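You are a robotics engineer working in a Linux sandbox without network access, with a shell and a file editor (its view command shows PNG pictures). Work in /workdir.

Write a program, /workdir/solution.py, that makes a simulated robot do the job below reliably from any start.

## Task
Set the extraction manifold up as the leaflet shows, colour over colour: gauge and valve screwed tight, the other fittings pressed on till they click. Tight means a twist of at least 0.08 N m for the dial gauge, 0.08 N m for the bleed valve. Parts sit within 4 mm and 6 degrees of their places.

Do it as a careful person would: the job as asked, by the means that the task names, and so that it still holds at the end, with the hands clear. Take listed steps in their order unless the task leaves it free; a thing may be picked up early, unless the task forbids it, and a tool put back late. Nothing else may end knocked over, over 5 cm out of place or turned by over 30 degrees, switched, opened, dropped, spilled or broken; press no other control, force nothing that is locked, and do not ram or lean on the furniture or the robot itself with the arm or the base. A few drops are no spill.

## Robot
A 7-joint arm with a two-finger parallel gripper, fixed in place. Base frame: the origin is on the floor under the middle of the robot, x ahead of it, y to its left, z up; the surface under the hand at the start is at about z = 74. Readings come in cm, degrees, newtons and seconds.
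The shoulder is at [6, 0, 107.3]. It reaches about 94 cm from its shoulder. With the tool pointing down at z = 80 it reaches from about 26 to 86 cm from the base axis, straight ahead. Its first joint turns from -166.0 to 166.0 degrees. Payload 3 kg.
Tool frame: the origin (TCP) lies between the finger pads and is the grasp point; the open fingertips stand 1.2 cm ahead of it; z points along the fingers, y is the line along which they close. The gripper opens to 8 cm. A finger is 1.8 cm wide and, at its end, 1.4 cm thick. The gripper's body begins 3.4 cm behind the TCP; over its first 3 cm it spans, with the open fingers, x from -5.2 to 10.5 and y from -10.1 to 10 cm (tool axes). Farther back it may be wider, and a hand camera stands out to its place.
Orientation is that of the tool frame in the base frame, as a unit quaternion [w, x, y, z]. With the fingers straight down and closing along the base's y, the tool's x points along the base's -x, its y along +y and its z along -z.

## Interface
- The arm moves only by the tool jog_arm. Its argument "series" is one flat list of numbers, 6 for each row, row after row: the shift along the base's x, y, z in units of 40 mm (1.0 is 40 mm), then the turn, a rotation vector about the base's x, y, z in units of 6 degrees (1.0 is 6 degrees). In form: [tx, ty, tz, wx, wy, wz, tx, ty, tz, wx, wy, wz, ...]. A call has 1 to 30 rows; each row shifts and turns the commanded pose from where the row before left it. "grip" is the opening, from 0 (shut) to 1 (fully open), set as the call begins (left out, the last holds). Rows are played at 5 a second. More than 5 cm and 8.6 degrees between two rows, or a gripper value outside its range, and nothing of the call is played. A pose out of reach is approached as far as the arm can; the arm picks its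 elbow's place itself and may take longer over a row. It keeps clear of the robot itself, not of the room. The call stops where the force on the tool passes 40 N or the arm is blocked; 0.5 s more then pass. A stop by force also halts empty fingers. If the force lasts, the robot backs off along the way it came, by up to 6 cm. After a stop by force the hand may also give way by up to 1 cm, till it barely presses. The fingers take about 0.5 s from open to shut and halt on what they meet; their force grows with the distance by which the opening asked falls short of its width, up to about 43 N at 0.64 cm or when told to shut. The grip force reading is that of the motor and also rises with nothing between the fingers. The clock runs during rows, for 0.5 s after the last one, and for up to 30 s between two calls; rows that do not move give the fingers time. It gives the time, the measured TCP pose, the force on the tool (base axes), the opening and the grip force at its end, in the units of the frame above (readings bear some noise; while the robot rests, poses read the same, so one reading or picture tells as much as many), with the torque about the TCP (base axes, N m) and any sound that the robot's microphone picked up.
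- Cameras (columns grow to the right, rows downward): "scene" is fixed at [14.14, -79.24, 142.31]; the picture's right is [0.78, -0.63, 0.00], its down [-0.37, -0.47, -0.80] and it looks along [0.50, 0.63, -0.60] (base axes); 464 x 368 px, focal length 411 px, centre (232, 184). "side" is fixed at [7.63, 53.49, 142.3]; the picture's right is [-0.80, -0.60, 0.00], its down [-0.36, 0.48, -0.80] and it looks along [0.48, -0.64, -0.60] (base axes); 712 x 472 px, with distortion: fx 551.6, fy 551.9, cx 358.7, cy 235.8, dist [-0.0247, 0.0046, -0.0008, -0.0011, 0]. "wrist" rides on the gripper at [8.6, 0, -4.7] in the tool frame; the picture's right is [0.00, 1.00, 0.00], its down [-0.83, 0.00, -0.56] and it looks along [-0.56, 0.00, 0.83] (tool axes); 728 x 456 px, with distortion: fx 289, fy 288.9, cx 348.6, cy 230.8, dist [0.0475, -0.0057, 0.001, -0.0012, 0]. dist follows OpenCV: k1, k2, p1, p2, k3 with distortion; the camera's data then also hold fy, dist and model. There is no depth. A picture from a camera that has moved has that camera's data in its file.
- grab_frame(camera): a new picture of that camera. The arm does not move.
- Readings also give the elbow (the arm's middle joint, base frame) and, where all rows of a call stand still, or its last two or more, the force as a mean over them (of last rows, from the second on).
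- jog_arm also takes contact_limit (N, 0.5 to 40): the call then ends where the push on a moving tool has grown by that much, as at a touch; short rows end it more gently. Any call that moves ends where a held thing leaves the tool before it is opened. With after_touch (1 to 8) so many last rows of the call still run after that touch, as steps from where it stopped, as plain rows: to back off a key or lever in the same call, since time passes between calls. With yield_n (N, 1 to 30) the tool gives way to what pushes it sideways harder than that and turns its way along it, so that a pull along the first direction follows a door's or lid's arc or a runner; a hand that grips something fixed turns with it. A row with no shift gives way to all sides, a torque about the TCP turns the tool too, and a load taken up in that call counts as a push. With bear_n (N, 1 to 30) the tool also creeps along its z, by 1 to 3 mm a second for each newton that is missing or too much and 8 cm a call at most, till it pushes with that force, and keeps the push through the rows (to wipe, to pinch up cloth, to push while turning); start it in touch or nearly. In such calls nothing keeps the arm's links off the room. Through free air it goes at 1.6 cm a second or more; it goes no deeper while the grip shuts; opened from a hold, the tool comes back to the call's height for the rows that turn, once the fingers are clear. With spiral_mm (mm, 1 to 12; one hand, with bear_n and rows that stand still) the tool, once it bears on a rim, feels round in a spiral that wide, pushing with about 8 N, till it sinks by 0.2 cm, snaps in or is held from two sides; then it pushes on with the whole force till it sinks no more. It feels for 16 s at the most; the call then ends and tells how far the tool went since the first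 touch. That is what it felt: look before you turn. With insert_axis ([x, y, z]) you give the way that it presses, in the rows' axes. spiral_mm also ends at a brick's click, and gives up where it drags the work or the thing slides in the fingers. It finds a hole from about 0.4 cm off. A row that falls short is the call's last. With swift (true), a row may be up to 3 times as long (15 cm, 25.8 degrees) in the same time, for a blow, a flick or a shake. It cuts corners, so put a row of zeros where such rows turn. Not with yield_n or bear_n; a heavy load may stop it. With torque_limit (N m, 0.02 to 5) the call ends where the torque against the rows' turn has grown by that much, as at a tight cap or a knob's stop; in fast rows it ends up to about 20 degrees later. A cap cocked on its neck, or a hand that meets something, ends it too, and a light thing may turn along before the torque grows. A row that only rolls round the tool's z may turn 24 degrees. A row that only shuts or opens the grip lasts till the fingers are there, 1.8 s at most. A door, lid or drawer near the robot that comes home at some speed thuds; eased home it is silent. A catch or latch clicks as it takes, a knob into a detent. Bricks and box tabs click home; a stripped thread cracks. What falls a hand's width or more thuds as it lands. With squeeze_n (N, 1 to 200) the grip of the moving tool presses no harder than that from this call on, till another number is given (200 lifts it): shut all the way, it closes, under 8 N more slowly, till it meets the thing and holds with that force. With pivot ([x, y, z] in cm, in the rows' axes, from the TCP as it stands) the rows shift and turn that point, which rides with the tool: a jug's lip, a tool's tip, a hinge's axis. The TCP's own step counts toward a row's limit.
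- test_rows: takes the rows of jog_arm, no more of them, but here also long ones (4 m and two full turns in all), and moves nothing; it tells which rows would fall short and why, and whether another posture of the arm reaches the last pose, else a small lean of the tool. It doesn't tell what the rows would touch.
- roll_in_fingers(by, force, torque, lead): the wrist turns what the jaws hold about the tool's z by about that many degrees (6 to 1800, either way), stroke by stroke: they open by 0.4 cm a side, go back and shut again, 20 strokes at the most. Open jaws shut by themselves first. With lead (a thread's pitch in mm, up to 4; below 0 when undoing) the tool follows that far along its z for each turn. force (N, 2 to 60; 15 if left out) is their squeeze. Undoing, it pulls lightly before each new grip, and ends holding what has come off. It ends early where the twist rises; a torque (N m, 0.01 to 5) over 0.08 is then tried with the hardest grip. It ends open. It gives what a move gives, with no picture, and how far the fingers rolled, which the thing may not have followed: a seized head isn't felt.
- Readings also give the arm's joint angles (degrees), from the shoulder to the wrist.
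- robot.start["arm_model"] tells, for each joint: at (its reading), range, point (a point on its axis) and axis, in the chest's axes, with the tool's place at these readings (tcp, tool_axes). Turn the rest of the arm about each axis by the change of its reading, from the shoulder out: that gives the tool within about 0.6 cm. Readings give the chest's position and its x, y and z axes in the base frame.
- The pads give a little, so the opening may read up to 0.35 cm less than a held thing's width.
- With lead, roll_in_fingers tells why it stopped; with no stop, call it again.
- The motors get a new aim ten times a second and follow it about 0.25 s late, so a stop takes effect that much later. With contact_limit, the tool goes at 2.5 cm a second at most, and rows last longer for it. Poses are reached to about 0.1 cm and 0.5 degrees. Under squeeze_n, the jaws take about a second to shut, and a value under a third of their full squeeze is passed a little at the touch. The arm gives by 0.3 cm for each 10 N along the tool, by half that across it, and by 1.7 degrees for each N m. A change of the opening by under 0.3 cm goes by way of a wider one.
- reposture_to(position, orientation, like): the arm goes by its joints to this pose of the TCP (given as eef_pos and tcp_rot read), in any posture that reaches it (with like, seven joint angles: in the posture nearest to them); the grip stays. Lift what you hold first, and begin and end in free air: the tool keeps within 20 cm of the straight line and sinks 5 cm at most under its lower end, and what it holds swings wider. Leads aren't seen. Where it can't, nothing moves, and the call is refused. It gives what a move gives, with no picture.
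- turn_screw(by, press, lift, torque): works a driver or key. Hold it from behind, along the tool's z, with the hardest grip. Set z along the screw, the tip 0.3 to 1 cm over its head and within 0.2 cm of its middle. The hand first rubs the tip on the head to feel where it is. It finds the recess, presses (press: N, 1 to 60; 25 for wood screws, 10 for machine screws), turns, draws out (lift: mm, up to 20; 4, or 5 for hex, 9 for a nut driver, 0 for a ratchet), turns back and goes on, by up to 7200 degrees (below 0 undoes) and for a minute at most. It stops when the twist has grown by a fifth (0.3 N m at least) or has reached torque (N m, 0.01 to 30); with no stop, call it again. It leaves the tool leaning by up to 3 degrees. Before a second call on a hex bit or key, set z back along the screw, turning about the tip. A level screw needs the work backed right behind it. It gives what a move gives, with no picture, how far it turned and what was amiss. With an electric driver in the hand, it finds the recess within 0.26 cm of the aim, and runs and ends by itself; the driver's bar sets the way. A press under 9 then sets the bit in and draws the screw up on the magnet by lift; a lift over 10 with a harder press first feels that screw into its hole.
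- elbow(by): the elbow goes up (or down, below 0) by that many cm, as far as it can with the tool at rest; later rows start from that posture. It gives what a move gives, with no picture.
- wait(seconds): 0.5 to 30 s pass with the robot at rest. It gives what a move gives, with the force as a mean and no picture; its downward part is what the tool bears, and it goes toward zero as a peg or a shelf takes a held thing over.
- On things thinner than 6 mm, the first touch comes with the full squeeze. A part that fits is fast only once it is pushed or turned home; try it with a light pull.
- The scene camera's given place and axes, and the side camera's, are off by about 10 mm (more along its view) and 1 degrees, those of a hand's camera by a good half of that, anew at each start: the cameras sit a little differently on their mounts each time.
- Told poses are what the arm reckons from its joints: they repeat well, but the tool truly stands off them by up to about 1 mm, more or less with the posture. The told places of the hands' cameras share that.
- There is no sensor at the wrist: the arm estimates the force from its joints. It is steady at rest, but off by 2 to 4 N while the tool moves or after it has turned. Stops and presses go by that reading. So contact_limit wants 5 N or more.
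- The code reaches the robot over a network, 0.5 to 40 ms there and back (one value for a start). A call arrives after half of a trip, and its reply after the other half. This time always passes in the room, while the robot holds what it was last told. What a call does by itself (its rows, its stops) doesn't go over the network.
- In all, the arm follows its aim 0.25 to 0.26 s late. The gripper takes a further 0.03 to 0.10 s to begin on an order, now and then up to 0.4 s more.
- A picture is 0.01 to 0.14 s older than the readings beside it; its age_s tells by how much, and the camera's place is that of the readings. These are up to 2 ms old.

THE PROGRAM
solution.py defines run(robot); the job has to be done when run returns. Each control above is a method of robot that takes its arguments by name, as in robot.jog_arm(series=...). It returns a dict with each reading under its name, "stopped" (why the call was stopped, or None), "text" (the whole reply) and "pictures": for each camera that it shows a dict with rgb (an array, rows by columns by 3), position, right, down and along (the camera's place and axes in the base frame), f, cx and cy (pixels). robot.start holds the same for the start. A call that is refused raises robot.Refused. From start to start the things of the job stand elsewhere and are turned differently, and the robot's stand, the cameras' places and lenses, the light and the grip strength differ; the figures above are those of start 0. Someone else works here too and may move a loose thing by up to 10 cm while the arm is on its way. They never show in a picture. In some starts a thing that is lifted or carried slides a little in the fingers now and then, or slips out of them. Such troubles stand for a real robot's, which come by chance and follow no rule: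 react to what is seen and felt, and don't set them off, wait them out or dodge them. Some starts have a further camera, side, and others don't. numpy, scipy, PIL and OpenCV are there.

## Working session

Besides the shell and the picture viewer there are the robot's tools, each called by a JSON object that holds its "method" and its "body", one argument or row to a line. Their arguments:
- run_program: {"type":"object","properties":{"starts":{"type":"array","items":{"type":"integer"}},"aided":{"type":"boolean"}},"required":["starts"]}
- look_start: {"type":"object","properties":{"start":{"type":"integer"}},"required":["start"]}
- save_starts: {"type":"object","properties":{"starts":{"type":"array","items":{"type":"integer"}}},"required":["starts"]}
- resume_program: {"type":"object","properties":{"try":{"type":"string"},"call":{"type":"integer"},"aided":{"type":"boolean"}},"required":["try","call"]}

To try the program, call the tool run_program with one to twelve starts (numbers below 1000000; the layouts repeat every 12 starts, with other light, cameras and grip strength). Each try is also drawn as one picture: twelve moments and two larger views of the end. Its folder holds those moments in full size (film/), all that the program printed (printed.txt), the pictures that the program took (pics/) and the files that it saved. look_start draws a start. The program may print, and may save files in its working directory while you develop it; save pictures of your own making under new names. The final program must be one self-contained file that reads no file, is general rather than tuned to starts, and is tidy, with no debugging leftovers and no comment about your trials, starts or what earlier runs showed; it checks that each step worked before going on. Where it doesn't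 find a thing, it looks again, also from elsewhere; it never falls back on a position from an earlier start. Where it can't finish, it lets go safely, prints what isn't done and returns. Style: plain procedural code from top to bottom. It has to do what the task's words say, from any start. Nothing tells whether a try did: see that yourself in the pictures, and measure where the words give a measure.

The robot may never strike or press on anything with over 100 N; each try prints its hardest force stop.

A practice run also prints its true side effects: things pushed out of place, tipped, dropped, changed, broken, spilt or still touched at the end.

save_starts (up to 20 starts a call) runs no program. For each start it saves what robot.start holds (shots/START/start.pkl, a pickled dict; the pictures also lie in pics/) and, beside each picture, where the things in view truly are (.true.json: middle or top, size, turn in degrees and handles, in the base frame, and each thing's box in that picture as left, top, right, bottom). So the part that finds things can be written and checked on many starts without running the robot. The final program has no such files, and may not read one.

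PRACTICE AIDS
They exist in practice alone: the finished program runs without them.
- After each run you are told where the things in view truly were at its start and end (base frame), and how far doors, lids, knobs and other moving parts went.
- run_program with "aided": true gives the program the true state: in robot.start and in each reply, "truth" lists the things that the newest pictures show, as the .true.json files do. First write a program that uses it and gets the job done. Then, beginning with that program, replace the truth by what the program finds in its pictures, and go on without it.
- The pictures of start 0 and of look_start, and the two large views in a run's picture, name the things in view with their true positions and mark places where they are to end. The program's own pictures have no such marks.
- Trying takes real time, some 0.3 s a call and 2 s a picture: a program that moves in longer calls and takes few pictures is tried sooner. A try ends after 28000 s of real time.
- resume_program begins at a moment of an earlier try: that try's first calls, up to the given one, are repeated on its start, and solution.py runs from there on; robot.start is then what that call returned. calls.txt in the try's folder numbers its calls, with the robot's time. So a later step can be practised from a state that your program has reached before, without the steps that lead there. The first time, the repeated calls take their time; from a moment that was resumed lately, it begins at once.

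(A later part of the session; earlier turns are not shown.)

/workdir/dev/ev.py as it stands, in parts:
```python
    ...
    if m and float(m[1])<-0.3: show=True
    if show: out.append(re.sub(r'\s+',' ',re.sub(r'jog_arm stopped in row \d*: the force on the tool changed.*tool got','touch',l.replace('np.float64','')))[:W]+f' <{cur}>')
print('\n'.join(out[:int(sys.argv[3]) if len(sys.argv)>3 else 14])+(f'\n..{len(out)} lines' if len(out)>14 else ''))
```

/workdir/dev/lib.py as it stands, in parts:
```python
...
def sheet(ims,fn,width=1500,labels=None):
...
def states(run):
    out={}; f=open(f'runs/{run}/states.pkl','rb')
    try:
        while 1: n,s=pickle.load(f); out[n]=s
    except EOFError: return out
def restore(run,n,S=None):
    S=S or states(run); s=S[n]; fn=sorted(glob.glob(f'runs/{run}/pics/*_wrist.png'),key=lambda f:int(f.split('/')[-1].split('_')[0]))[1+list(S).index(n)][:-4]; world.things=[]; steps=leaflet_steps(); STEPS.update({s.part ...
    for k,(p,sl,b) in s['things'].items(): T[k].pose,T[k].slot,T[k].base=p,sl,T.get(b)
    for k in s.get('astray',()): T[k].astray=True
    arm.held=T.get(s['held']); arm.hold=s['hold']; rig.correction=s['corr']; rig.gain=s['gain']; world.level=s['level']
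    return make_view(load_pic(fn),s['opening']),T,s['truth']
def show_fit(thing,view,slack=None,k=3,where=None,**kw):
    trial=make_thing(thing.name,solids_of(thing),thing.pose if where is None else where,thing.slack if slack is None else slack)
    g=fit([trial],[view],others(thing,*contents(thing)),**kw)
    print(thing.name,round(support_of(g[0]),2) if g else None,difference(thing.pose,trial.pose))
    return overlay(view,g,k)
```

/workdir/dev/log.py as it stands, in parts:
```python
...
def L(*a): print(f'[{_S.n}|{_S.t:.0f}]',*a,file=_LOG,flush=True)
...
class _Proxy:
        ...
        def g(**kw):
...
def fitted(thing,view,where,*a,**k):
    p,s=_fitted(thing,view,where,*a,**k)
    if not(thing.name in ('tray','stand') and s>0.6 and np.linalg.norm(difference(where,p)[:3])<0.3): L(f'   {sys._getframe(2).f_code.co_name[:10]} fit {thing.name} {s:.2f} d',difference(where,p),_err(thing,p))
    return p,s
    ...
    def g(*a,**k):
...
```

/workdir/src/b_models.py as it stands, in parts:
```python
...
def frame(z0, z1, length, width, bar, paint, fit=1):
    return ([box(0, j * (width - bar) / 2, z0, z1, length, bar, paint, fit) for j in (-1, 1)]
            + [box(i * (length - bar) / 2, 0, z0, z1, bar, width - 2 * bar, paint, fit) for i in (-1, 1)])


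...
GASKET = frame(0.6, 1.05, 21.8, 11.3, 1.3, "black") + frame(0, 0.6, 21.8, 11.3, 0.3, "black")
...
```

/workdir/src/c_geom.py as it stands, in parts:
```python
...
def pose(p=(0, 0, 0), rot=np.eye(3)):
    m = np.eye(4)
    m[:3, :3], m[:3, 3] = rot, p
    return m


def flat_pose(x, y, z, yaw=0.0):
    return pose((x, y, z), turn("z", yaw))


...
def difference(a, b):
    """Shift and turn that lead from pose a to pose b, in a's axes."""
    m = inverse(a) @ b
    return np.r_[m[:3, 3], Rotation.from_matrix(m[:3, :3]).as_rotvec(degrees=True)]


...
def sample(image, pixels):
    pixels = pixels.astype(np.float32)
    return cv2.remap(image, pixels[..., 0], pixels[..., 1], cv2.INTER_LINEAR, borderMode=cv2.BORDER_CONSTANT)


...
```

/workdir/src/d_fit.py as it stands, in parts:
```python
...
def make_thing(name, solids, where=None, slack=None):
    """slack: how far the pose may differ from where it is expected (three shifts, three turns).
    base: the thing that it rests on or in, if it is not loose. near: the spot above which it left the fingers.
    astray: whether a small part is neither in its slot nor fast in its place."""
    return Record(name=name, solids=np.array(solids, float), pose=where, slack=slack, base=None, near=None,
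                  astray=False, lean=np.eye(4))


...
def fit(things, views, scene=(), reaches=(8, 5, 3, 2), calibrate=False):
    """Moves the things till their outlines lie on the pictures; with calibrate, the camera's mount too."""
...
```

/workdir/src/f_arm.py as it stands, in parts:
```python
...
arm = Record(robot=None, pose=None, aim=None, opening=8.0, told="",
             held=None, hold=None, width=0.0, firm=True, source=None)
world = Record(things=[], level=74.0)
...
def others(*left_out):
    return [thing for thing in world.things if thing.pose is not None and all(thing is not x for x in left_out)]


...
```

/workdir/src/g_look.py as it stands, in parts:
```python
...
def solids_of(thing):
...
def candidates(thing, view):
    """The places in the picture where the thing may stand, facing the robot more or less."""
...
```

```bash
cd /workdir; for r in 025_start24 025_start25 025_start26 025_start27 025_start28 025_start29; do echo $r; grep 'fit gasket' runs/$r/log.txt | head -7 | sed 's/  */ /g' | cut -c1-140; done; for r in runs/022_start*; do echo $r; grep 'fit gasket' $r/log.txt | grep -v ' g fit'| head -6 | sed 's/  */ /g' | awk '{printf "%s %s | ", $2, $5; for(i=1;i<=NF;i++) if($i=="err") printf "%s %s %s;  ", $(i+1),$(i+2),$(i+3)} END{print ""}'; done
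```

```text
025_start24
[18|29] survey fit gasket 0.93 d [-0.13 -0.36 0.1 0.01 0.01 0.01] err [0.16 0.03 0.07] yaw 0.0 tilt 0.0/0
[18|29] survey fit gasket 0.10 d [-0.02 -0.32 0.07 0.01 -0.01 0.06] err [-2.56 0.03 0.04] yaw 0.1 tilt 0.0/0
[18|29] survey fit gasket 0.06 d [ 0. -0.16 0. 0. -0. 2.03] err [ 3.52 0.21 -0.02] yaw 2.0 tilt 0.0/0
[204|284] stays fit gasket 0.33 d [-0.05 0.05 -0.03 0.01 -0.08 -0.14] err [0.1 0.08 0.04] yaw -0.1 tilt 0.1/0
[204|284] stays fit gasket 0.33 d [-0.33 0.01 0.07 0.03 -0.06 -0.12] err [0.1 0.08 0.04] yaw -0.1 tilt 0.1/0
[204|284] stays fit gasket 0.12 d [ 0.39 -0.27 0.08 0.01 -0.03 -0.12] err [-2.46 0.08 0.05] yaw -0.1 tilt 0.0/0
[206|288] search_ben fit gasket 0.98 d [-0.11 -0.04 -0.01 -0.02 0. 0.03] err [ 0.09 -0.01 -0.04] yaw 0.0 tilt 0.0/0
025_start25
[18|29] survey fit gasket 0.15 d [-0.11 -0.26 0.02 -0. 0. 0.37] err [ 0.04 10.06 0.04] yaw 0.4 tilt 0.0/0
[20|39] survey fit gasket 0.82 d [-0.2 0.04 -0.02 -0.01 0. 0.36] err [-0.06 0.07 0.01] yaw 0.4 tilt 0.0/0
[20|39] survey fit gasket 0.79 d [-0.98 0.02 -0.01 -0.01 0.01 0.36] err [1.19 0.07 0.01] yaw 0.4 tilt 0.0/0
[20|39] survey fit gasket 0.11 d [-0.03 -0.1 -0.01 -0.01 0. 0.38] err [-3.19 0.07 0.01] yaw 0.4 tilt 0.0/0
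[191|263] stays fit gasket 0.29 d [ 0.06 0.03 0.09 0.04 -0.02 0.01] err [-0.01 0.1 0.09] yaw 0.4 tilt 0.0/0
[191|263] stays fit gasket 0.29 d [-0.44 0. 0.07 0.04 -0.02 0.36] err [-0. 0.1 0.09] yaw 0.4 tilt 0.0/0
[191|263] stays fit gasket 0.12 d [ 0.2 -0.13 0.07 0.01 -0.01 0.35] err [-2.66 0.1 0.1 ] yaw 0.4 tilt 0.0/0
025_start26
[18|30] survey fit gasket 0.46 d [-0.18 0.04 0.04 0. 0.01 -0.34] err [0.07 0.5 0.06] yaw -0.3 tilt 0.0/0
[18|30] survey fit gasket 0.05 d [ 0.03 -0.02 0.01 0. 0. 1.88] err [-2.53 0.34 0.02] yaw 1.9 tilt 0.0/0
[18|30] survey fit gasket 0.06 d [ 0.03 -0.06 0.01 0. 0. 2.04] err [-4.57 0.35 0.02] yaw 2.0 tilt 0.0/0
[20|34] survey fit gasket 0.98 d [-0.36 0.17 0.03 -0.02 0.04 -0.16] err [ 0.03 -0.05 0.04] yaw -0.2 tilt 0.0/0
[20|34] survey fit gasket 0.14 d [-0.01 0.09 -0. -0. -0. -0.2 ] err [-2.91 -0.03 0.01] yaw -0.2 tilt 0.0/0
[20|34] survey fit gasket 0.13 d [-0.01 0.11 -0. -0. 0. -0.15] err [-4.95 -0.03 0.01] yaw -0.2 tilt 0.0/0
[294|532] stays fit gasket 0.33 d [ 0.07 0.06 0.05 0.03 -0.04 -0.09] err [0.1 0.01 0.09] yaw -0.2 tilt 0.0/0
025_start27
[20|36] survey fit gasket 0.62 d [-0.05 0.12 0.08 -0.03 0.02 -1.19] err [ 0.11 -0.17 -0. ] yaw -0.2 tilt 0.0/0
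[20|36] survey fit gasket 0.07 d [-0.05 -0.02 -0.04 -0.02 0. -1.18] err [-2.71 -0.11 -0.11] yaw -0.2 tilt 0.0/0
[20|36] survey fit gasket 0.06 d [-0.01 -0.09 -0.03 -0.01 -0. -1.2 ] err [ 3.74 -0.12 -0.1 ] yaw -0.2 tilt 0.0/0
[242|349] stays fit gasket 0.25 d [ 0.01 0.09 0.03 -0.01 -0.1 -0.03] err [ 0.12 -0.08 0.03] yaw -0.2 tilt 0.1/0
[242|349] stays fit gasket 0.25 d [-0.21 -0.2 0.1 -0.01 -0.08 -1.23] err [ 0.12 -0.08 0.02] yaw -0.2 tilt 0.1/0
[242|349] stays fit gasket 0.11 d [-0.29 0.01 0.09 0.02 -0.05 -1.21] err [-2.76 -0.08 0.02] yaw -0.2 tilt 0.0/0
[242|349] stays fit gasket 0.84 d [-0.94 0.02 0.11 0.01 -0.05 1.78] err [ 1.41 -0.08 0.03] yaw -0.2 tilt 0.1/0
025_start28
[18|29] survey fit gasket 0.11 d [ 0.61 -0.1 0.03 0. -0. -1.15] err [ 5.06 -0.03 -0.01] yaw -0.1 tilt 0.0/0
[18|29] survey fit gasket 0.12 d [-0.24 -0.15 0.03 0. 0. -1.13] err [ 6.74 -0.03 -0.01] yaw -0.1 tilt 0.0/0
[20|39] survey fit gasket 0.96 d [-0.27 0.14 0.06 -0.02 0.02 -1.04] err [-0.02 -0.04 0.02] yaw -0.0 tilt 0.0/0
[20|39] survey fit gasket 0.11 d [ 0.59 0.12 -0. -0. 0. -1.08] err [-2.07 0. -0.04] yaw -0.1 tilt 0.0/0
[20|39] survey fit gasket 0.09 d [-0.01 0.31 -0. -0. 0. -1.06] err [-4.83 0. -0.04] yaw -0.1 tilt 0.0/0
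025_start29
[16|20] survey fit gasket 0.15 d [ 0.52 0.38 0. 0. -0. -0.6 ] err [34.81 28.21 0.01] yaw -3.6 tilt 0.0/0
[18|30] survey fit gasket 0.26 d [ 1.07 0.39 0.01 -0. 0. -0.68] err [37.01 28.25 0.02] yaw -3.7 tilt 0.0/0
[20|34] survey fit gasket 0.84 d [-0.05 0.02 0.05 -0.01 0.02 0.11] err [-0.08 0.03 0.06] yaw 0.1 tilt 0.0/0
[20|34] survey fit gasket 0.10 d [ 0.02 0.14 0.01 0.01 -0. 0.11] err [-2.84 0.04 0.02] yaw 0.1 tilt 0.0/0
[20|34] survey fit gasket 0.85 d [-0.83 0.26 -0. 0.01 -0. 0.12] err [1.13 0.05 0.01] yaw 0.1 tilt 0.0/0
[152|234] stays fit gasket 0.66 d [ 0.13 -0.01 0.08 0. -0.01 -0.07] err [1.26 0.05 0.09] yaw 0.0 tilt 0.0/0
[154|239] stays fit gasket 0.59 d [ 0.02 -0.02 0.02 -0.02 0.05 0.04] err [1.28 0.03 0.11] yaw 0.1 tilt 0.0/0
runs/022_start12
survey 0.85 | [-0.07 -0.01 0.12];  survey 0.09 | [-2.89 -0.02 0.07];  survey 0.08 | [ 3.98 -0.02;  stays 1.00 | [-0.02 0.02 0.11];  stays 1.00 | [-0.02 0.05 0.13];  pick 0.57 | [0. 0.04 0.16];  
runs/022_start13
survey 1.00 | [ 0.1 -0.06;  survey 0.13 | [-2.24 -0.04 -0.01];  survey 0.84 | [ 1.27 -0.04;  stays 0.36 | [ 0.12 -0.01;  stays 0.36 | [ 0.1 -0.01;  stays 0.54 | [ 1.37 -0.01;  
runs/022_start14
survey 0.69 | [0.05 0.1 0.09];  survey 0.07 | [-3.07 0.15 0.02];  survey 0.14 | [-5.12 0.24 0.01];  stays 0.95 | [0.01 0.05 0.1;  stays 1.00 | [-0. 0.06 0.08];  pick 1.00 | [0.01 0.05 0.08];  
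runs/022_start15
survey 1.00 | [0. 0.01 0.05];  survey 0.11 | [-2.64 0.02 0.02];  survey 0.10 | [-4.65 0.02 0.01];  stays 0.66 | [0.04 0.04 0.06];  stays 1.00 | [0.04 0.03 0.05];  pick 1.00 | [ 0.02 -0.;  
runs/022_start16
survey 1.00 | [-0.03 0.05 0.06];  survey 0.10 | [ 3.01 0.07;  survey 0.12 | [ 6.66 0.07;  stays 0.66 | [0.03 0.05 0.05];  stays 0.91 | [-0.02 0.05 0.05];  pick 1.00 | [-0.03 0.05 0.04];  
runs/022_start17
survey 1.00 | [-0.06 -0.08 0.05];  survey 0.11 | [-2.64 -0.06 -0.01];  survey 0.10 | [ 3.81 -0.06;  stays 0.37 | [-0. -0.01 0.06];  stays 0.39 | [-0.01 -0.01 0.05];  stays 0.59 | [ 1.25 -0.01;  
runs/022_start18
survey 0.64 | [-0.03 0.43 -0.;  survey 0.06 | [-0.02 9.7 -0.03];  survey 0.03 | [ 1.04 10.35;  stays 0.22 | [-0.01 0.01 0.07];  stays 0.22 | [-0.01 0.01 0.06];  stays 0.09 | [-2.38 0.02 0.05];  
runs/022_start19
survey 0.75 | [-0.07 0. 0.1;  survey 0.07 | [-2.85 -0. 0.04];  survey 0.06 | [-4.84 0. 0.03];  stays 0.81 | [-0.01 -0.01 0.1;  stays 1.00 | [-0. -0.02 0.12];  pick 1.00 | [-0.05 0.02 0.11];  
runs/022_start20
survey 0.92 | [-0. -0.01 0.19];  survey 0.10 | [-2.69 -0. 0.15];  survey 0.10 | [-5.51 -0. 0.15];  stays 1.00 | [0.03 0.05 0.16];  stays 1.00 | [0.03 0.07 0.14];  pick 0.75 | [-0. 0.08 0.11];  
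runs/022_start21
survey 0.94 | [0.23 0.08 0.04];  survey 0.11 | [-2.51 0.07 0.03];  survey 0.10 | [-4.49 0.07 0.02];  stays 1.00 | [0.21 0.05 0.;  stays 0.82 | [0.21 0.04 0.03];  pick 1.00 | [ 0.2 -0.04;  
runs/022_start22
survey 0.88 | [0.01 0.31 0.04];  survey 0.05 | [-3.03 0.33 -0.04];  survey 0.05 | [-5.03 0.32 -0.04];  stays 1.00 | [-0.03 0.02 0.03];  stays 1.00 | [-0.04 0.02 0.03];  pick 1.00 | [ 0.01 -0.05;  
runs/022_start23
survey 0.22 | [5.21 0.01 0.06];  survey 0.95 | [ 0.14 -0.05;  survey 0.11 | [-2.5 -0.05 0.12];  survey 0.11 | [ 4.03 -0.05;  stays 1.00 | [0.14 0. 0.08];  stays 0.97 | [0.12 0. 0.08];  
```

```bash
cd /workdir; cat > dev/t40.py <<'EOF'
exec(open('dev/lib.py').read())
ims=[];labs=[]
for run,n in (('025_start29',20),('025_start29',152),('025_start27',242),('025_start24',204),('025_start25',191),('025_start26',294)):
    view,T,truth=restore(run,n); t=truth['gasket'][0]; g=T['gasket']
    g.pose=flat_pose(*t['centre'][:2],world.level,t['yaw'])
    ims.append(show_fit(g,view,k=2)[:520,:740]); labs.append((run,n))
sheet(ims,'o.png',labels=labs)
EOF
python3 dev/t40.py
```

```text
gasket 0.84 [-0.081  0.026  0.053 -0.008  0.022  0.108]
gasket 0.94 [-0.001  0.05   0.072  0.025 -0.003  0.086]
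gasket 0.25 [ 0.115 -0.077  0.098 -0.007 -0.083 -0.229]
gasket 0.33 [ 0.102  0.081  0.068  0.026 -0.065 -0.121]
gasket 0.27 [-0.007  0.096  0.071  0.043 -0.018  0.364]
gasket 0.33 [ 0.091  0.011  0.076  0.031 -0.024 -0.254]
```

View /workdir/o.png

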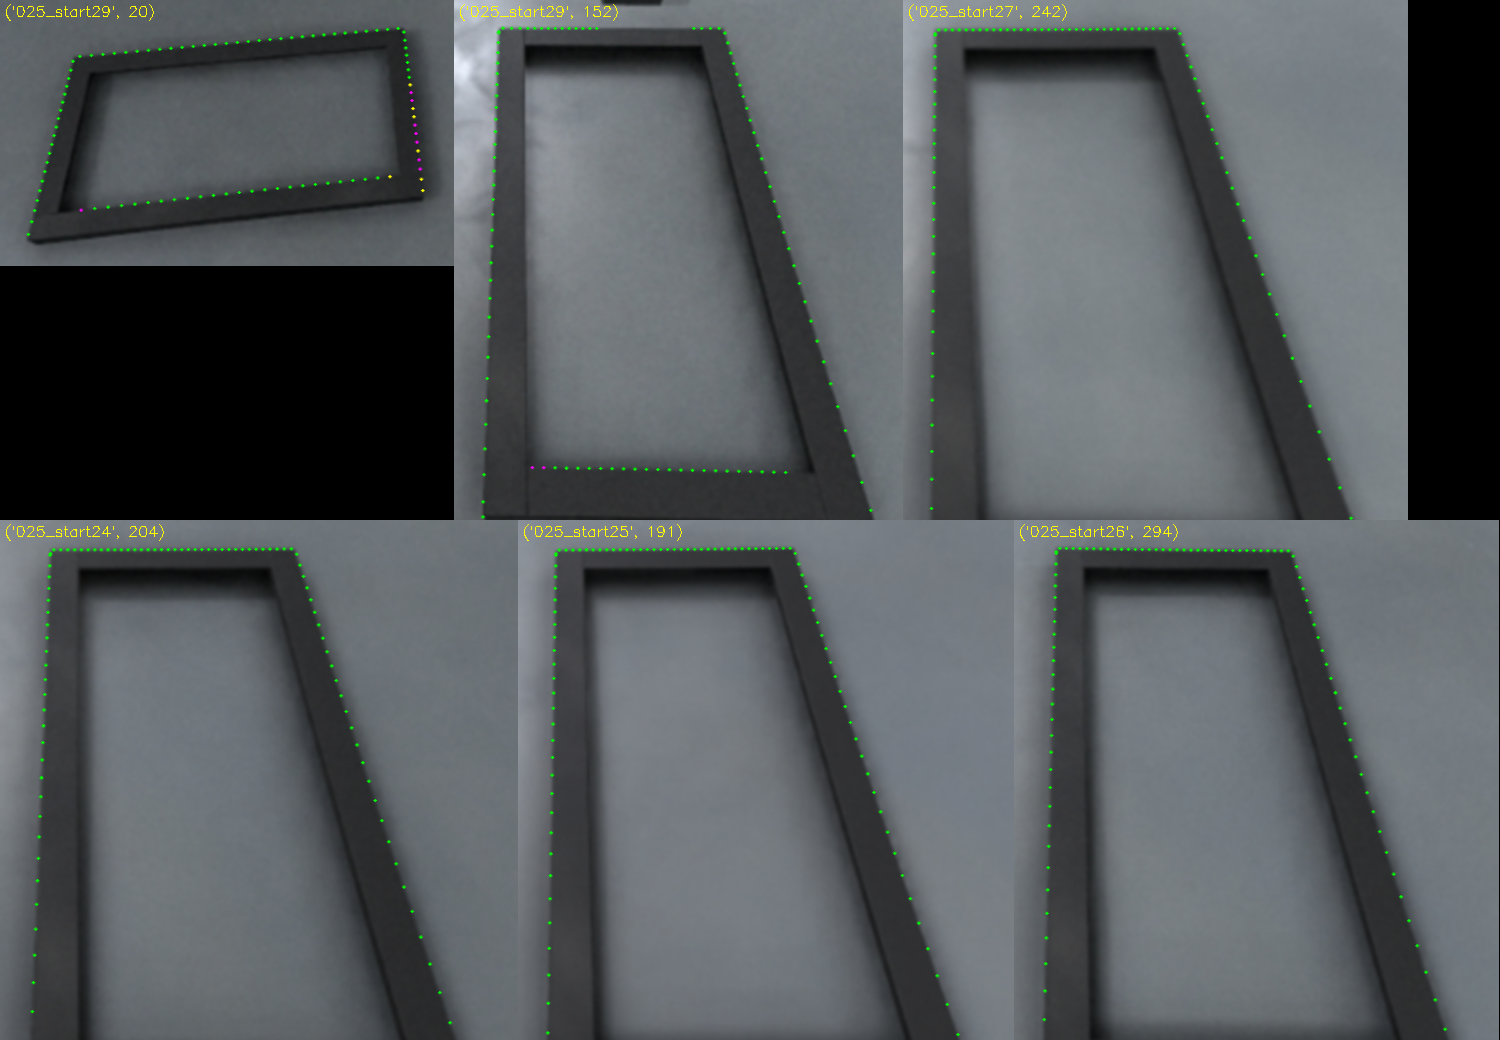

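```bash
cd /workdir; sed -i 's/\[:520,:740\]/[380:900,:740]/' dev/t40.py; sed -i "s/(('025_start29',20),/(('022_start17',[n for n,s in states('022_start17').items() if n>100][0]) if 0 else ('025_start29',154),/" dev/t40.py; python3 dev/t40.py
```

```text
gasket 0.97 [ 0.018  0.03   0.096 -0.011  0.053  0.095]
gasket 0.94 [-0.001  0.05   0.072  0.025 -0.003  0.086]
gasket 0.25 [ 0.115 -0.077  0.098 -0.007 -0.083 -0.229]
gasket 0.33 [ 0.102  0.081  0.068  0.026 -0.065 -0.121]
gasket 0.27 [-0.007  0.096  0.071  0.043 -0.018  0.364]
gasket 0.33 [ 0.091  0.011  0.076  0.031 -0.024 -0.254]
```

View /workdir/o.png

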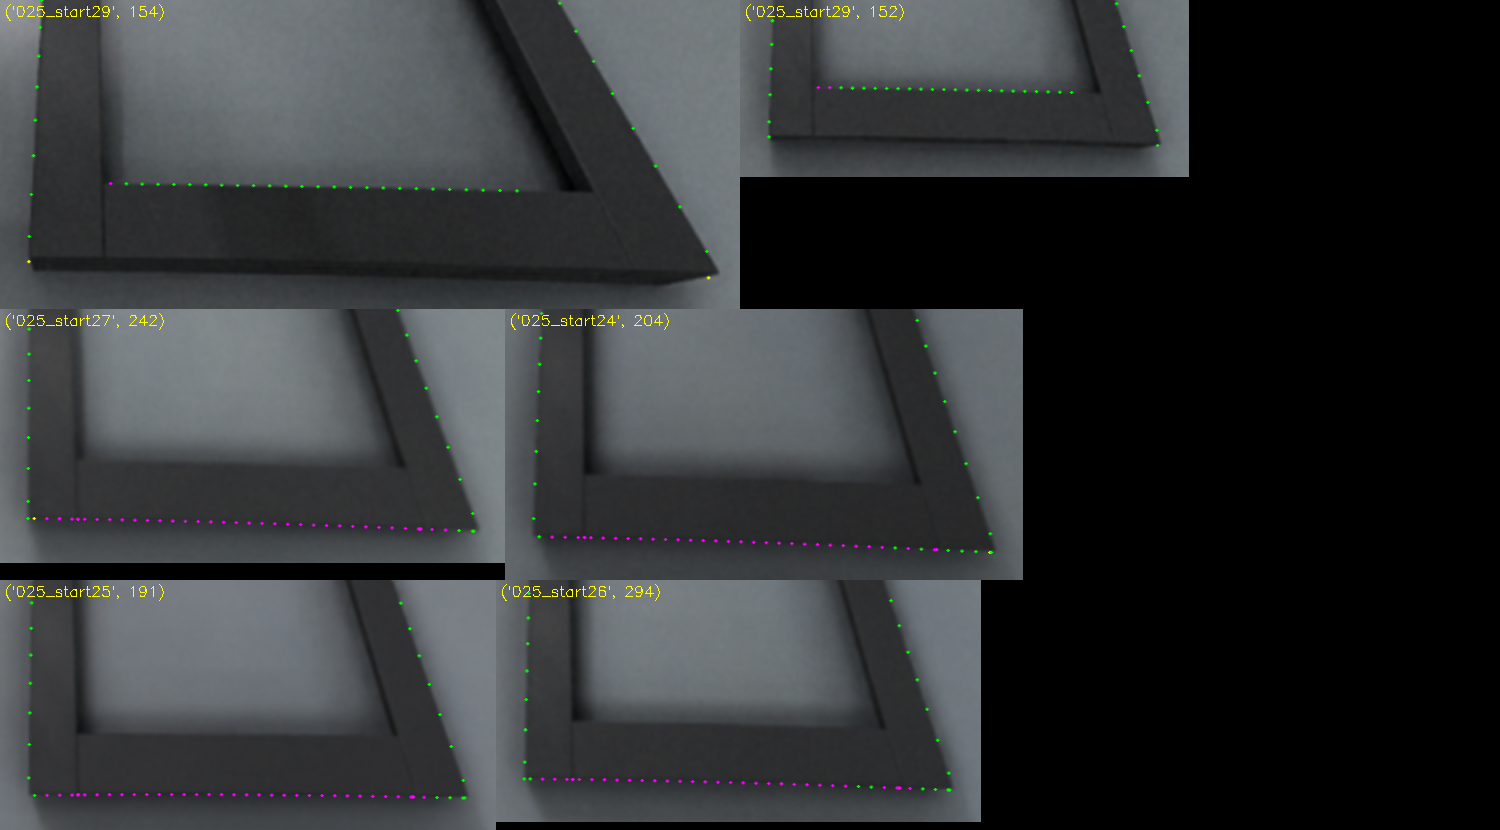

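```bash
cd /workdir; cat > dev/t40.py <<'EOF'
exec(open('dev/lib.py').read())
ims=[];labs=[]
for run,n in (('025_start29',20),('025_start29',152),('025_start27',242),('025_start25',20)):
    view,T,truth=restore(run,n); t=truth['gasket'][0]; g=T['gasket']
    g.pose=flat_pose(*t['centre'][:2],world.level,t['yaw'])
    im=show_fit(g,view,k=2,where=g.pose@pose((1.3,0,0)))
    ims.append(im); labs.append((run,n))
sheet(ims,'o.png',labels=labs)
EOF
python3 dev/t40.py
```

```text
gasket 0.85 [ 1.13   0.055 -0.003  0.008 -0.     0.118]
gasket 0.66 [ 1.266  0.05   0.08   0.001 -0.005  0.05 ]
gasket 0.86 [ 1.403 -0.085  0.106  0.01  -0.055 -0.223]
gasket 0.79 [ 1.185  0.075 -0.017 -0.007  0.003  0.358]
```

View /workdir/o.png

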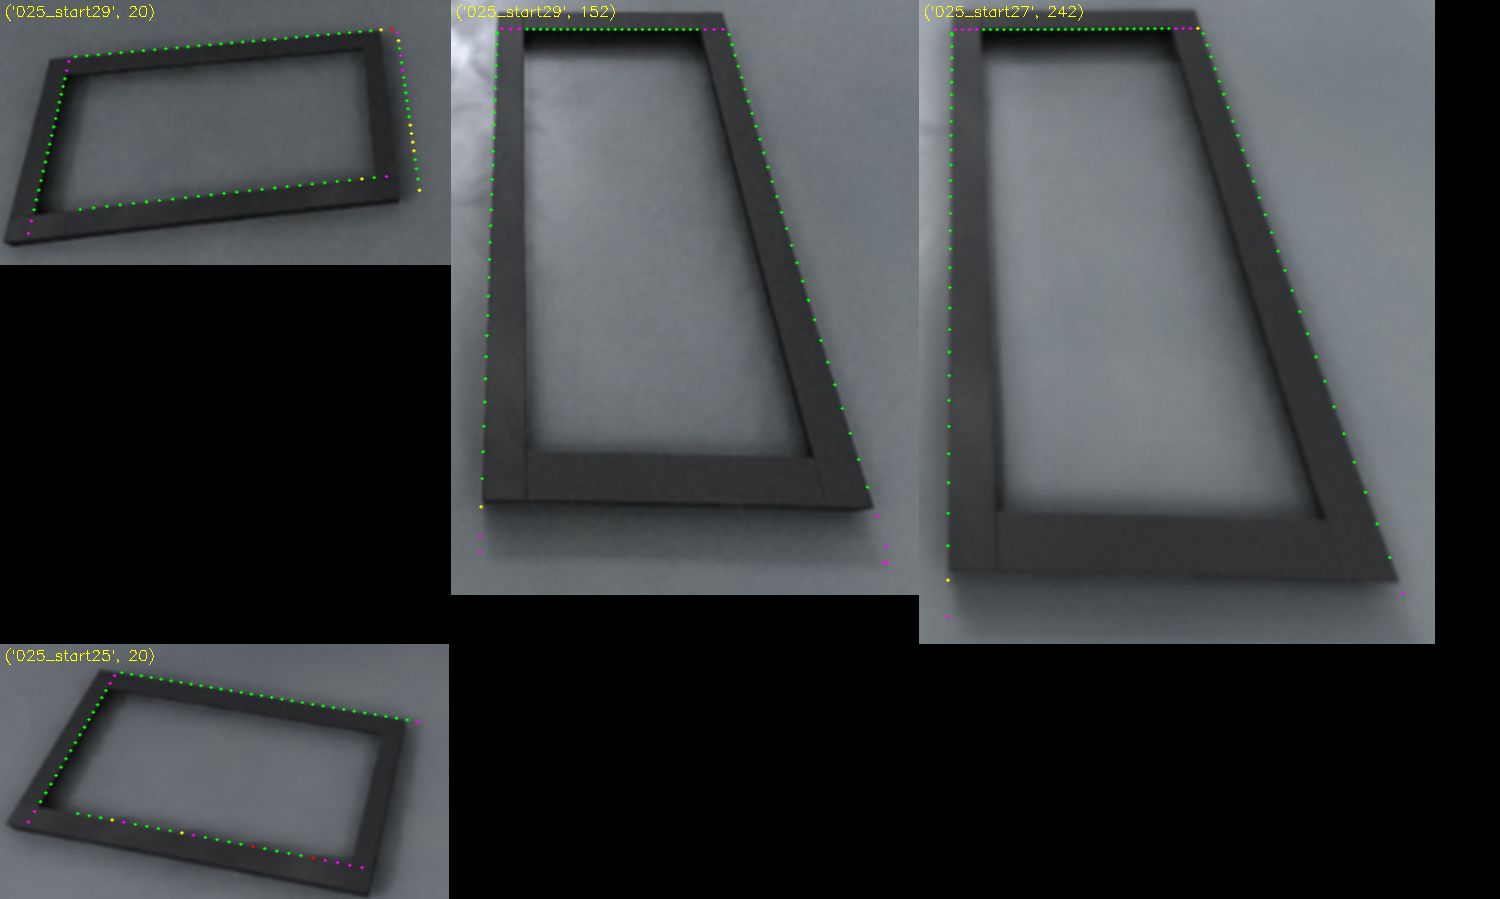

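```bash
cd /workdir; cat > dev/t41.py <<'EOF'
exec(open('dev/lib.py').read())
import re
_search=search
SC=[]
def search(*a,**k):
    r=_search(*a,**k); SC[:]=[s for s,_ in r]; return r
models={'old':LYING_GASKET}
for ext in (0.25,0.45):
    models[ext]=GASKET[:4] + frame(0, 0.6, 21.8, 11.3, 0.3, "black", 0) + frame(0, 0.01, 21.8+2*ext, 11.3+2*ext, 1.5+ext, "vague", 0)
for run in [f'025_start{k}' for k in range(24,30)]+[f'022_start{k}' for k in range(12,24)]:
    S=states(run)
    ns=[]
    for l in open(f'runs/{run}/log.txt'):
        m=re.match(r'\[(\d+)\|\d+\] +(survey|stays|search_ben) fit gasket',l)
        if m and int(m[1]) not in ns: ns.append(int(m[1]))
    for n in ns[:4]:
        view,T,truth=restore(run,n,S)
        if 'gasket' not in truth: continue
        t=truth['gasket'][0]; g=T['gasket']
        if t['centre'][2]>76 or g.base or arm.held: continue
        tp=flat_pose(*t['centre'][:2],world.level,t['yaw']); out=''
        for k,m in models.items():
            LYING_GASKET=m
            p,s=fitted(g,view,tp); p2,s2=fitted(g,view,tp@pose((1.3,0,0))); p3,s3=fitted(g,view,tp@pose((-1.3,0,0)))
            out+=f' | {s:.2f} ({difference(tp,p)[0]:5.2f},{difference(tp,p)[1]:5.2f}) {s2*(abs(difference(tp,p2)[0])>0.5):.2f} {s3*(abs(difference(tp,p3)[0])>0.5):.2f}'
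        c=candidates(g,view)
        print(run[-2:],n,out,'| cand',np.round(SC,2),[round(difference(tp,w)[0],1) for w in c])
EOF
python3 dev/t41.py 2>&1 | sed 's/np.float64//g'
```

```text
24 18  | 0.95 ( 0.16, 0.03) 0.44 0.14 | 0.75 ( 0.10, 0.21) 0.41 0.11 | 1.00 ( 0.11,-0.00) 0.81 0.00 | cand [0.34 0.25 0.22] [(0.3), (-2.5), (3.5)]
24 204  | 0.33 ( 0.10, 0.08) 0.84 0.00 | 1.00 ( 0.08, 0.11) 0.82 0.00 | 1.00 ( 0.07, 0.11) 0.82 0.00 | cand [0.44 0.34 0.31] [(0.4), (-2.9)]
24 206  | 0.98 ( 0.09,-0.01) 0.89 0.00 | 0.98 ( 0.09,-0.01) 0.00 0.00 | 0.98 ( 0.09,-0.01) 0.00 0.00 | cand [0.48 0.37 0.36] [(0.2), (-2.6), (2.2)]
24 209  | 0.94 ( 0.10, 0.06) 0.86 0.13 | 1.00 ( 0.04, 0.10) 0.80 0.00 | 1.00 ( 0.04, 0.10) 0.80 0.00 | cand [0.41 0.31 0.3 ] []
25 18  | 0.94 (-0.01, 0.50) 0.68 0.21 | 0.60 (-0.00,-0.00) 0.33 0.00 | 0.60 (-0.00,-0.00) 0.36 0.00 | cand [0.24 0.21 0.19] [(0.1)]
25 20  | 0.82 (-0.07, 0.07) 0.79 0.00 | 0.82 (-0.07, 0.07) 0.79 0.00 | 0.82 (-0.07, 0.07) 0.79 0.00 | cand [0.45 0.32 0.32] [(0.1), (2.2), (-3.2)]
25 191  | 0.29 (-0.01, 0.10) 0.84 0.00 | 1.00 (-0.02, 0.11) 0.81 0.00 | 1.00 (-0.02, 0.11) 0.81 0.00 | cand [0.5  0.39 0.35] [(0.4), (-2.9), (-4.9)]
25 193  | 0.86 (-0.08, 0.10) 0.81 0.00 | 0.86 (-0.08, 0.10) 0.81 0.00 | 0.86 (-0.08, 0.10) 0.81 0.00 | cand [0.55 0.39 0.38] [(0.1), (-3.2), (2.2)]
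26 18  | 0.46 ( 0.11, 0.26) 0.46 0.06 | 0.94 ( 0.04, 0.51) 0.84 0.13 | 1.00 ( 0.04, 0.00) 0.81 0.00 | cand [0.44 0.34 0.31] [(0.3), (-2.6), (-4.6)]
26 20  | 0.98 ( 0.03,-0.05) 0.00 0.00 | 0.98 ( 0.03,-0.05) 0.00 0.00 | 0.98 ( 0.03,-0.05) 0.00 0.00 | cand [0.5  0.38 0.35] [(0.4), (-2.9), (-4.9)]
26 294  | 0.33 ( 0.09, 0.01) 0.83 0.00 | 1.00 ( 0.08, 0.03) 0.81 0.00 | 1.00 ( 0.07, 0.03) 0.81 0.00 | cand [0.52 0.4  0.36] [(-0.1), (1.9), (-3.4)]
26 296  | 1.00 ( 0.08,-0.01) 0.74 0.00 | 1.00 ( 0.07, 0.01) 0.77 0.00 | 1.00 ( 0.07, 0.01) 0.71 0.00 | cand [0.49 0.39 0.36] [(0.0), (2.1), (-3.7)]
27 20  | 0.62 ( 0.11,-0.17) 0.79 0.08 | 0.72 ( 0.03,-0.11) 0.79 0.16 | 0.72 ( 0.03,-0.11) 0.72 0.16 | cand [0.55 0.4  0.37] [(0.2), (-2.7), (3.7)]
27 242  | 0.25 ( 0.12,-0.08) 0.84 0.00 | 1.00 ( 0.11,-0.06) 0.81 0.00 | 1.00 ( 0.11,-0.06) 0.81 0.00 | cand [0.49 0.37 0.35] [(0.3), (-2.5)]
27 244  | 1.00 ( 0.13,-0.07) 0.13 0.00 | 1.00 ( 0.11,-0.05) 0.64 0.00 | 1.00 ( 0.11,-0.05) 0.64 0.00 | cand [0.48 0.37 0.36] [(0.0), (-2.4), (2.0)]
27 246  | 0.26 ( 0.14,-0.08) 0.83 0.00 | 1.00 ( 0.13,-0.05) 0.81 0.00 | 1.00 ( 0.13,-0.05) 0.81 0.00 | cand [0.48 0.37 0.36] [(-0.0), (-2.4), (2.0)]
28 18  | 0.78 ( 0.03,-0.04) 0.89 0.12 | 1.00 (-0.01,-0.02) 0.89 0.24 | 0.73 (-0.02, 0.00) 0.00 0.00 | cand [0.35 0.25 0.22] [(4.5), (7.0)]
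28 20  | 0.96 (-0.02,-0.04) 0.76 0.00 | 0.96 (-0.02,-0.04) 0.76 0.00 | 0.98 (-0.06,-0.00) 0.79 0.00 | cand [0.51 0.39 0.37] [(0.2), (-2.7), (-4.8)]
29 16  | 0.00 ( 0.00, 0.00) 0.00 0.00 | 0.00 ( 0.00, 0.00) 0.00 0.00 | 0.00 ( 0.00, 0.00) 0.00 0.00 | cand [0.21 0.18 0.17] [(36.0)]
29 18  | 0.85 ( 0.01, 0.42) 0.69 0.52 | 0.00 ( 0.00, 0.00) 0.15 0.00 | 0.00 ( 0.00, 0.00) 0.00 0.00 | cand [0.21 0.19 0.17] [(37.7)]
29 20  | 0.84 (-0.08, 0.03) 0.85 0.00 | 0.98 (-0.11, 0.04) 0.80 0.00 | 0.98 (-0.12, 0.05) 0.83 0.00 | cand [0.35 0.27 0.25] [(-0.0), (-2.9), (2.0)]
29 152  | 0.94 (-0.00, 0.05) 0.66 0.00 | 0.93 (-0.01, 0.06) 0.66 0.00 | 0.93 (-0.01, 0.06) 0.84 0.00 | cand [0.45 0.34 0.33] [(0.3), (2.3)]
12 18  | 0.85 (-0.07,-0.01) 0.35 0.16 | 0.85 (-0.11, 0.11) 0.35 0.00 | 1.00 (-0.11, 0.00) 0.00 0.00 | cand [0.46 0.31 0.29] [(-0.1), (-2.9), (4.0)]
12 127  | 1.00 (-0.02, 0.02) 0.82 0.00 | 1.00 (-0.04, 0.03) 0.81 0.00 | 1.00 (-0.10, 0.05) 0.81 0.00 | cand [0.45 0.33 0.3 ] [(0.0)]
12 129  | 1.00 (-0.02, 0.05) 0.88 0.12 | 1.00 (-0.03, 0.05) 0.84 0.00 | 1.00 (-0.03, 0.05) 0.84 0.00 | cand [0.32 0.25 0.22] []
13 20  | 0.93 ( 0.03,-0.02) 0.00 0.00 | 0.93 ( 0.03,-0.02) 0.00 0.00 | 0.93 ( 0.03,-0.02) 0.00 0.00 | cand [0.43 0.31 0.3 ] [(0.1), (-2.3), (2.2)]
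13 128  | 0.36 ( 0.10,-0.01) 0.50 0.00 | 1.00 ( 0.09, 0.00) 0.81 0.00 | 1.00 ( 0.04, 0.02) 0.81 0.00 | cand [0.38 0.3  0.28] [(0.1), (2.2), (-3.2)]
13 130  | 0.97 ( 0.03,-0.02) 0.00 0.00 | 0.97 ( 0.03,-0.02) 0.00 0.00 | 0.97 ( 0.03,-0.02) 0.00 0.00 | cand [0.43 0.32 0.31] [(-0.0), (-2.4), (2.0)]
13 133  | 1.00 ( 0.08,-0.02) 0.85 0.13 | 0.12 ( 0.01,-0.01) 0.81 0.00 | 0.12 (-0.00,-0.00) 0.81 0.00 | cand [0.32 0.25 0.25] []
14 18  | 0.73 ( 0.05, 0.10) 0.44 0.07 | 1.00 (-0.02, 0.00) 0.81 0.00 | 1.00 (-0.02, 0.00) 0.81 0.00 | cand [0.38 0.29 0.28] [(0.2), (-3.1), (-5.2)]
14 139  | 0.95 ( 0.01, 0.06) 0.84 0.37 | 1.00 (-0.02, 0.06) 0.82 0.00 | 1.00 (-0.10, 0.10) 0.82 0.00 | cand [0.49 0.31 0.3 ] [(-0.2)]
14 141  | 1.00 (-0.03, 0.06) 0.87 0.14 | 1.00 (-0.04, 0.07) 0.79 0.00 | 1.00 (-0.04, 0.07) 0.79 0.00 | cand [0.42 0.29 0.28] []
15 20  | 0.66 ( 0.00, 0.02) 0.65 0.00 | 0.70 (-0.06, 0.07) 0.65 0.00 | 0.70 (-0.06, 0.07) 0.70 0.00 | cand [0.46 0.34 0.31] [(0.1), (-2.7), (-4.7)]
15 132  | 0.66 ( 0.04, 0.04) 0.84 0.00 | 1.00 ( 0.01, 0.05) 0.82 0.00 | 1.00 ( 0.01, 0.05) 0.82 0.00 | cand [0.5  0.35 0.35] [(-0.0), (-2.9)]
15 134  | 1.00 ( 0.04, 0.02) 0.86 0.00 | 1.00 ( 0.01, 0.04) 0.81 0.00 | 1.00 (-0.01, 0.05) 0.81 0.00 | cand [0.43 0.33 0.31] []
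16 18  | 1.00 (-0.03, 0.05) 0.52 0.11 | 1.00 (-0.10, 0.07) 0.51 0.27 | 0.60 (-0.09, 0.00) 0.43 0.00 | cand [0.34 0.23 0.22] [(0.2)]
16 129  | 0.68 ( 0.03, 0.05) 0.84 0.00 | 1.00 (-0.01, 0.06) 0.82 0.00 | 1.00 (-0.02, 0.07) 0.82 0.00 | cand [0.46 0.35 0.34] [(0.8), (-3.0)]
16 131  | 0.91 (-0.02, 0.05) 0.86 0.12 | 1.00 (-0.09, 0.07) 0.81 0.00 | 1.00 (-0.09, 0.07) 0.81 0.00 | cand [0.41 0.32 0.29] []
17 20  | 0.98 (-0.06,-0.07) 0.61 0.00 | 0.98 (-0.13,-0.04) 0.80 0.00 | 0.98 (-0.13,-0.04) 0.83 0.00 | cand [0.48 0.36 0.32] [(0.1), (-2.7), (3.7)]
17 127  | 0.39 (-0.01,-0.01) 0.54 0.00 | 1.00 (-0.03, 0.01) 0.81 0.00 | 1.00 (-0.04, 0.01) 0.81 0.00 | cand [0.37 0.28 0.28] [(0.0), (2.0), (-3.2)]
17 129  | 1.00 (-0.03,-0.01) 0.14 0.00 | 1.00 (-0.04, 0.02) 0.66 0.00 | 1.00 (-0.04, 0.02) 0.74 0.00 | cand [0.38 0.3  0.29] [(0.1), (2.1), (-4.4)]
17 131  | 0.43 (-0.00,-0.04) 0.83 0.00 | 1.00 (-0.03,-0.02) 0.81 0.00 | 0.88 (-0.08, 0.00) 0.81 0.00 | cand [0.46 0.35 0.33] [(0.0), (-3.2)]
18 18  | 0.64 (-0.03, 0.43) 0.82 0.12 | 0.67 (-0.05, 0.00) 0.49 0.00 | 0.67 (-0.05, 0.00) 0.49 0.00 | cand [0.24 0.22 0.21] [(-0.4), (1.6)]
18 125  | 0.22 (-0.01, 0.01) 0.83 0.43 | 1.00 (-0.02, 0.03) 0.81 0.00 | 1.00 (-0.09, 0.05) 0.81 0.00 | cand [0.46 0.34 0.32] [(0.5), (-2.7)]
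18 127  | 0.98 (-0.10,-0.01) 0.90 0.00 | 0.98 (-0.10,-0.01) 0.83 0.00 | 0.98 (-0.11,-0.01) 0.83 0.00 | cand [0.55 0.41 0.39] [(0.3), (-2.5), (3.5)]
18 130  | 1.00 (-0.02, 0.02) 0.88 0.12 | 1.00 (-0.12, 0.06) 0.83 0.00 | 1.00 (-0.12, 0.06) 0.83 0.00 | cand [0.45 0.34 0.31] []
19 18  | 0.75 (-0.07, 0.00) 0.38 0.10 | 0.88 (-0.07, 0.31) 0.40 0.00 | 1.00 (-0.11,-0.00) 0.00 0.00 | cand [0.37 0.25 0.23] [(-0.1), (-2.9), (-4.9)]
19 130  | 0.83 (-0.01,-0.01) 0.84 0.00 | 1.00 (-0.02, 0.00) 0.82 0.00 | 1.00 (-0.03, 0.00) 0.82 0.00 | cand [0.27 0.21 0.21] [(-0.2), (-2.6)]
19 132  | 1.00 (-0.00,-0.02) 0.86 0.12 | 1.00 (-0.08,-0.00) 0.81 0.00 | 1.00 (-0.09,-0.00) 0.80 0.00 | cand [0.34 0.24 0.23] []
20 18  | 0.92 (-0.00,-0.01) 0.47 0.13 | 0.76 (-0.06, 0.06) 0.77 0.13 | 1.00 (-0.06, 0.00) 0.81 0.00 | cand [0.41 0.31 0.27] [(-0.0), (-2.8), (-5.7)]
20 128  | 1.00 ( 0.00, 0.05) 0.15 0.00 | 1.00 (-0.01, 0.06) 0.66 0.00 | 1.00 (-0.01, 0.06) 0.74 0.00 | cand [0.44 0.33 0.33] [(-0.2), (1.8), (-3.0)]
20 130  | 0.88 ( 0.03, 0.07) 0.08 0.00 | 0.87 ( 0.03, 0.06) 0.84 0.00 | 0.87 ( 0.04, 0.06) 0.84 0.00 | cand [0.4  0.34 0.3 ] []
21 18  | 0.94 ( 0.23, 0.07) 0.48 0.14 | 0.94 ( 0.23, 0.13) 0.45 0.00 | 1.00 ( 0.20,-0.00) 0.00 0.00 | cand [0.46 0.34 0.3 ] [(0.2), (-2.6), (-4.6)]
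21 128  | 1.00 ( 0.21, 0.05) 0.22 0.00 | 1.00 ( 0.21, 0.06) 0.81 0.00 | 1.00 ( 0.20, 0.06) 0.81 0.00 | cand [0.43 0.35 0.34] [(0.2), (2.3), (-2.6)]
21 130  | 0.87 ( 0.23, 0.04) 0.87 0.00 | 0.86 ( 0.22, 0.05) 0.84 0.00 | 0.86 ( 0.22, 0.06) 0.84 0.00 | cand [0.35 0.28 0.28] [(-2.5)]
22 18  | 0.88 ( 0.01, 0.31) 0.43 0.06 | 0.88 ( 0.01, 0.31) 0.43 0.12 | 1.00 (-0.04, 0.00) 0.00 0.00 | cand [0.39 0.29 0.27] [(0.2), (-3.0), (-5.0)]
22 130  | 1.00 (-0.03, 0.02) 0.14 0.00 | 1.00 (-0.03, 0.04) 0.64 0.00 | 1.00 (-0.08, 0.05) 0.81 0.00 | cand [0.42 0.32 0.31] [(-0.2), (1.8), (-3.0)]
22 132  | 0.77 (-0.03, 0.02) 0.86 0.13 | 0.72 (-0.04, 0.04) 0.82 0.00 | 0.70 (-0.04, 0.04) 0.81 0.00 | cand [0.4  0.32 0.29] []
23 16  | 0.97 ( 0.11, 0.00) 0.97 0.28 | 0.95 ( 0.07, 0.02) 0.90 0.28 | 0.93 ( 0.07, 0.01) 1.00 0.01 | cand [0.2  0.19 0.18] []
23 18  | 0.95 ( 0.13,-0.05) 0.58 0.13 | 0.95 ( 0.13, 0.03) 0.75 0.13 | 1.00 ( 0.08,-0.00) 0.00 0.00 | cand [0.42 0.33 0.3 ] [(0.2), (-2.6), (3.8)]
23 127  | 1.00 ( 0.14, 0.00) 0.14 0.00 | 1.00 ( 0.14, 0.02) 0.64 0.00 | 1.00 ( 0.13, 0.02) 0.81 0.00 | cand [0.43 0.34 0.32] [(0.4), (-2.8), (2.4)]
23 129  | 0.94 ( 0.12, 0.00) 0.85 0.12 | 0.93 ( 0.12, 0.01) 0.84 0.00 | 0.93 ( 0.12, 0.00) 0.84 0.00 | cand [0.37 0.32 0.3 ] []
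```

```bash
cd /workdir; cat > dev/t41.py <<'EOF'
exec(open('dev/lib.py').read())
import re
ext=0.25
LYING_GASKET=GASKET[:4] + frame(0, 0.6, 21.8, 11.3, 0.3, "black", 0) + frame(0, 0.01, 21.8+2*ext, 11.3+2*ext, 1.5+ext, "vague", 0)
A=[];B=[]
for run in [f'025_start{k}' for k in range(24,30)]+[f'022_start{k}' for k in range(12,24)]:
    S=states(run); ns=[]
    for l in open(f'runs/{run}/log.txt'):
        m=re.match(r'\[(\d+)\|\d+\] +(survey|stays|search_ben) fit gasket',l)
        if m and int(m[1]) not in ns: ns.append(int(m[1]))
    for n in ns[:4]:
        view,T,truth=restore(run,n,S)
        if 'gasket' not in truth: continue
        t=truth['gasket'][0]; g=T['gasket']
        if t['centre'][2]>76 or g.base or arm.held: continue
        tp=flat_pose(*t['centre'][:2],world.level,t['yaw'])
        for sh,L in((0,A),(1.3,B)):
            tr=make_thing('gasket',solids_of(g),tp@pose((sh,0,0)),g.slack); gr=fit([tr],[view],others(g),(10,6,4,3,2))
            if not gr or (sh and difference(tp,tr.pose)[0]<0.6): continue
            e=gr[0]; k=(e.trust>0)&((e.points[:,0]<-10.8) if sh else True)
            if k.sum()<5: continue
            side=e.found+2.5*e.normal*np.sign(e.change.sum(1))[:,None]
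            v=sample(view.image.mean(2),side[None])[0][k]
            L.append(np.percentile(v,(10,50,90)))
A=np.array(A);B=np.array(B)
print('true',np.percentile(A,(0,5,25,50),axis=0).T.round(0)); print('false',np.percentile(B,(50,75,95,100),axis=0).T.round(0))
EOF
python3 dev/t41.py
```

```text
true [[ 46.  51.  67.  74.]
 [ 64.  74.  79.  87.]
 [ 77.  81.  89. 102.]]
false [[47. 51. 58. 80.]
 [49. 55. 63. 81.]
 [53. 60. 70. 90.]]
```

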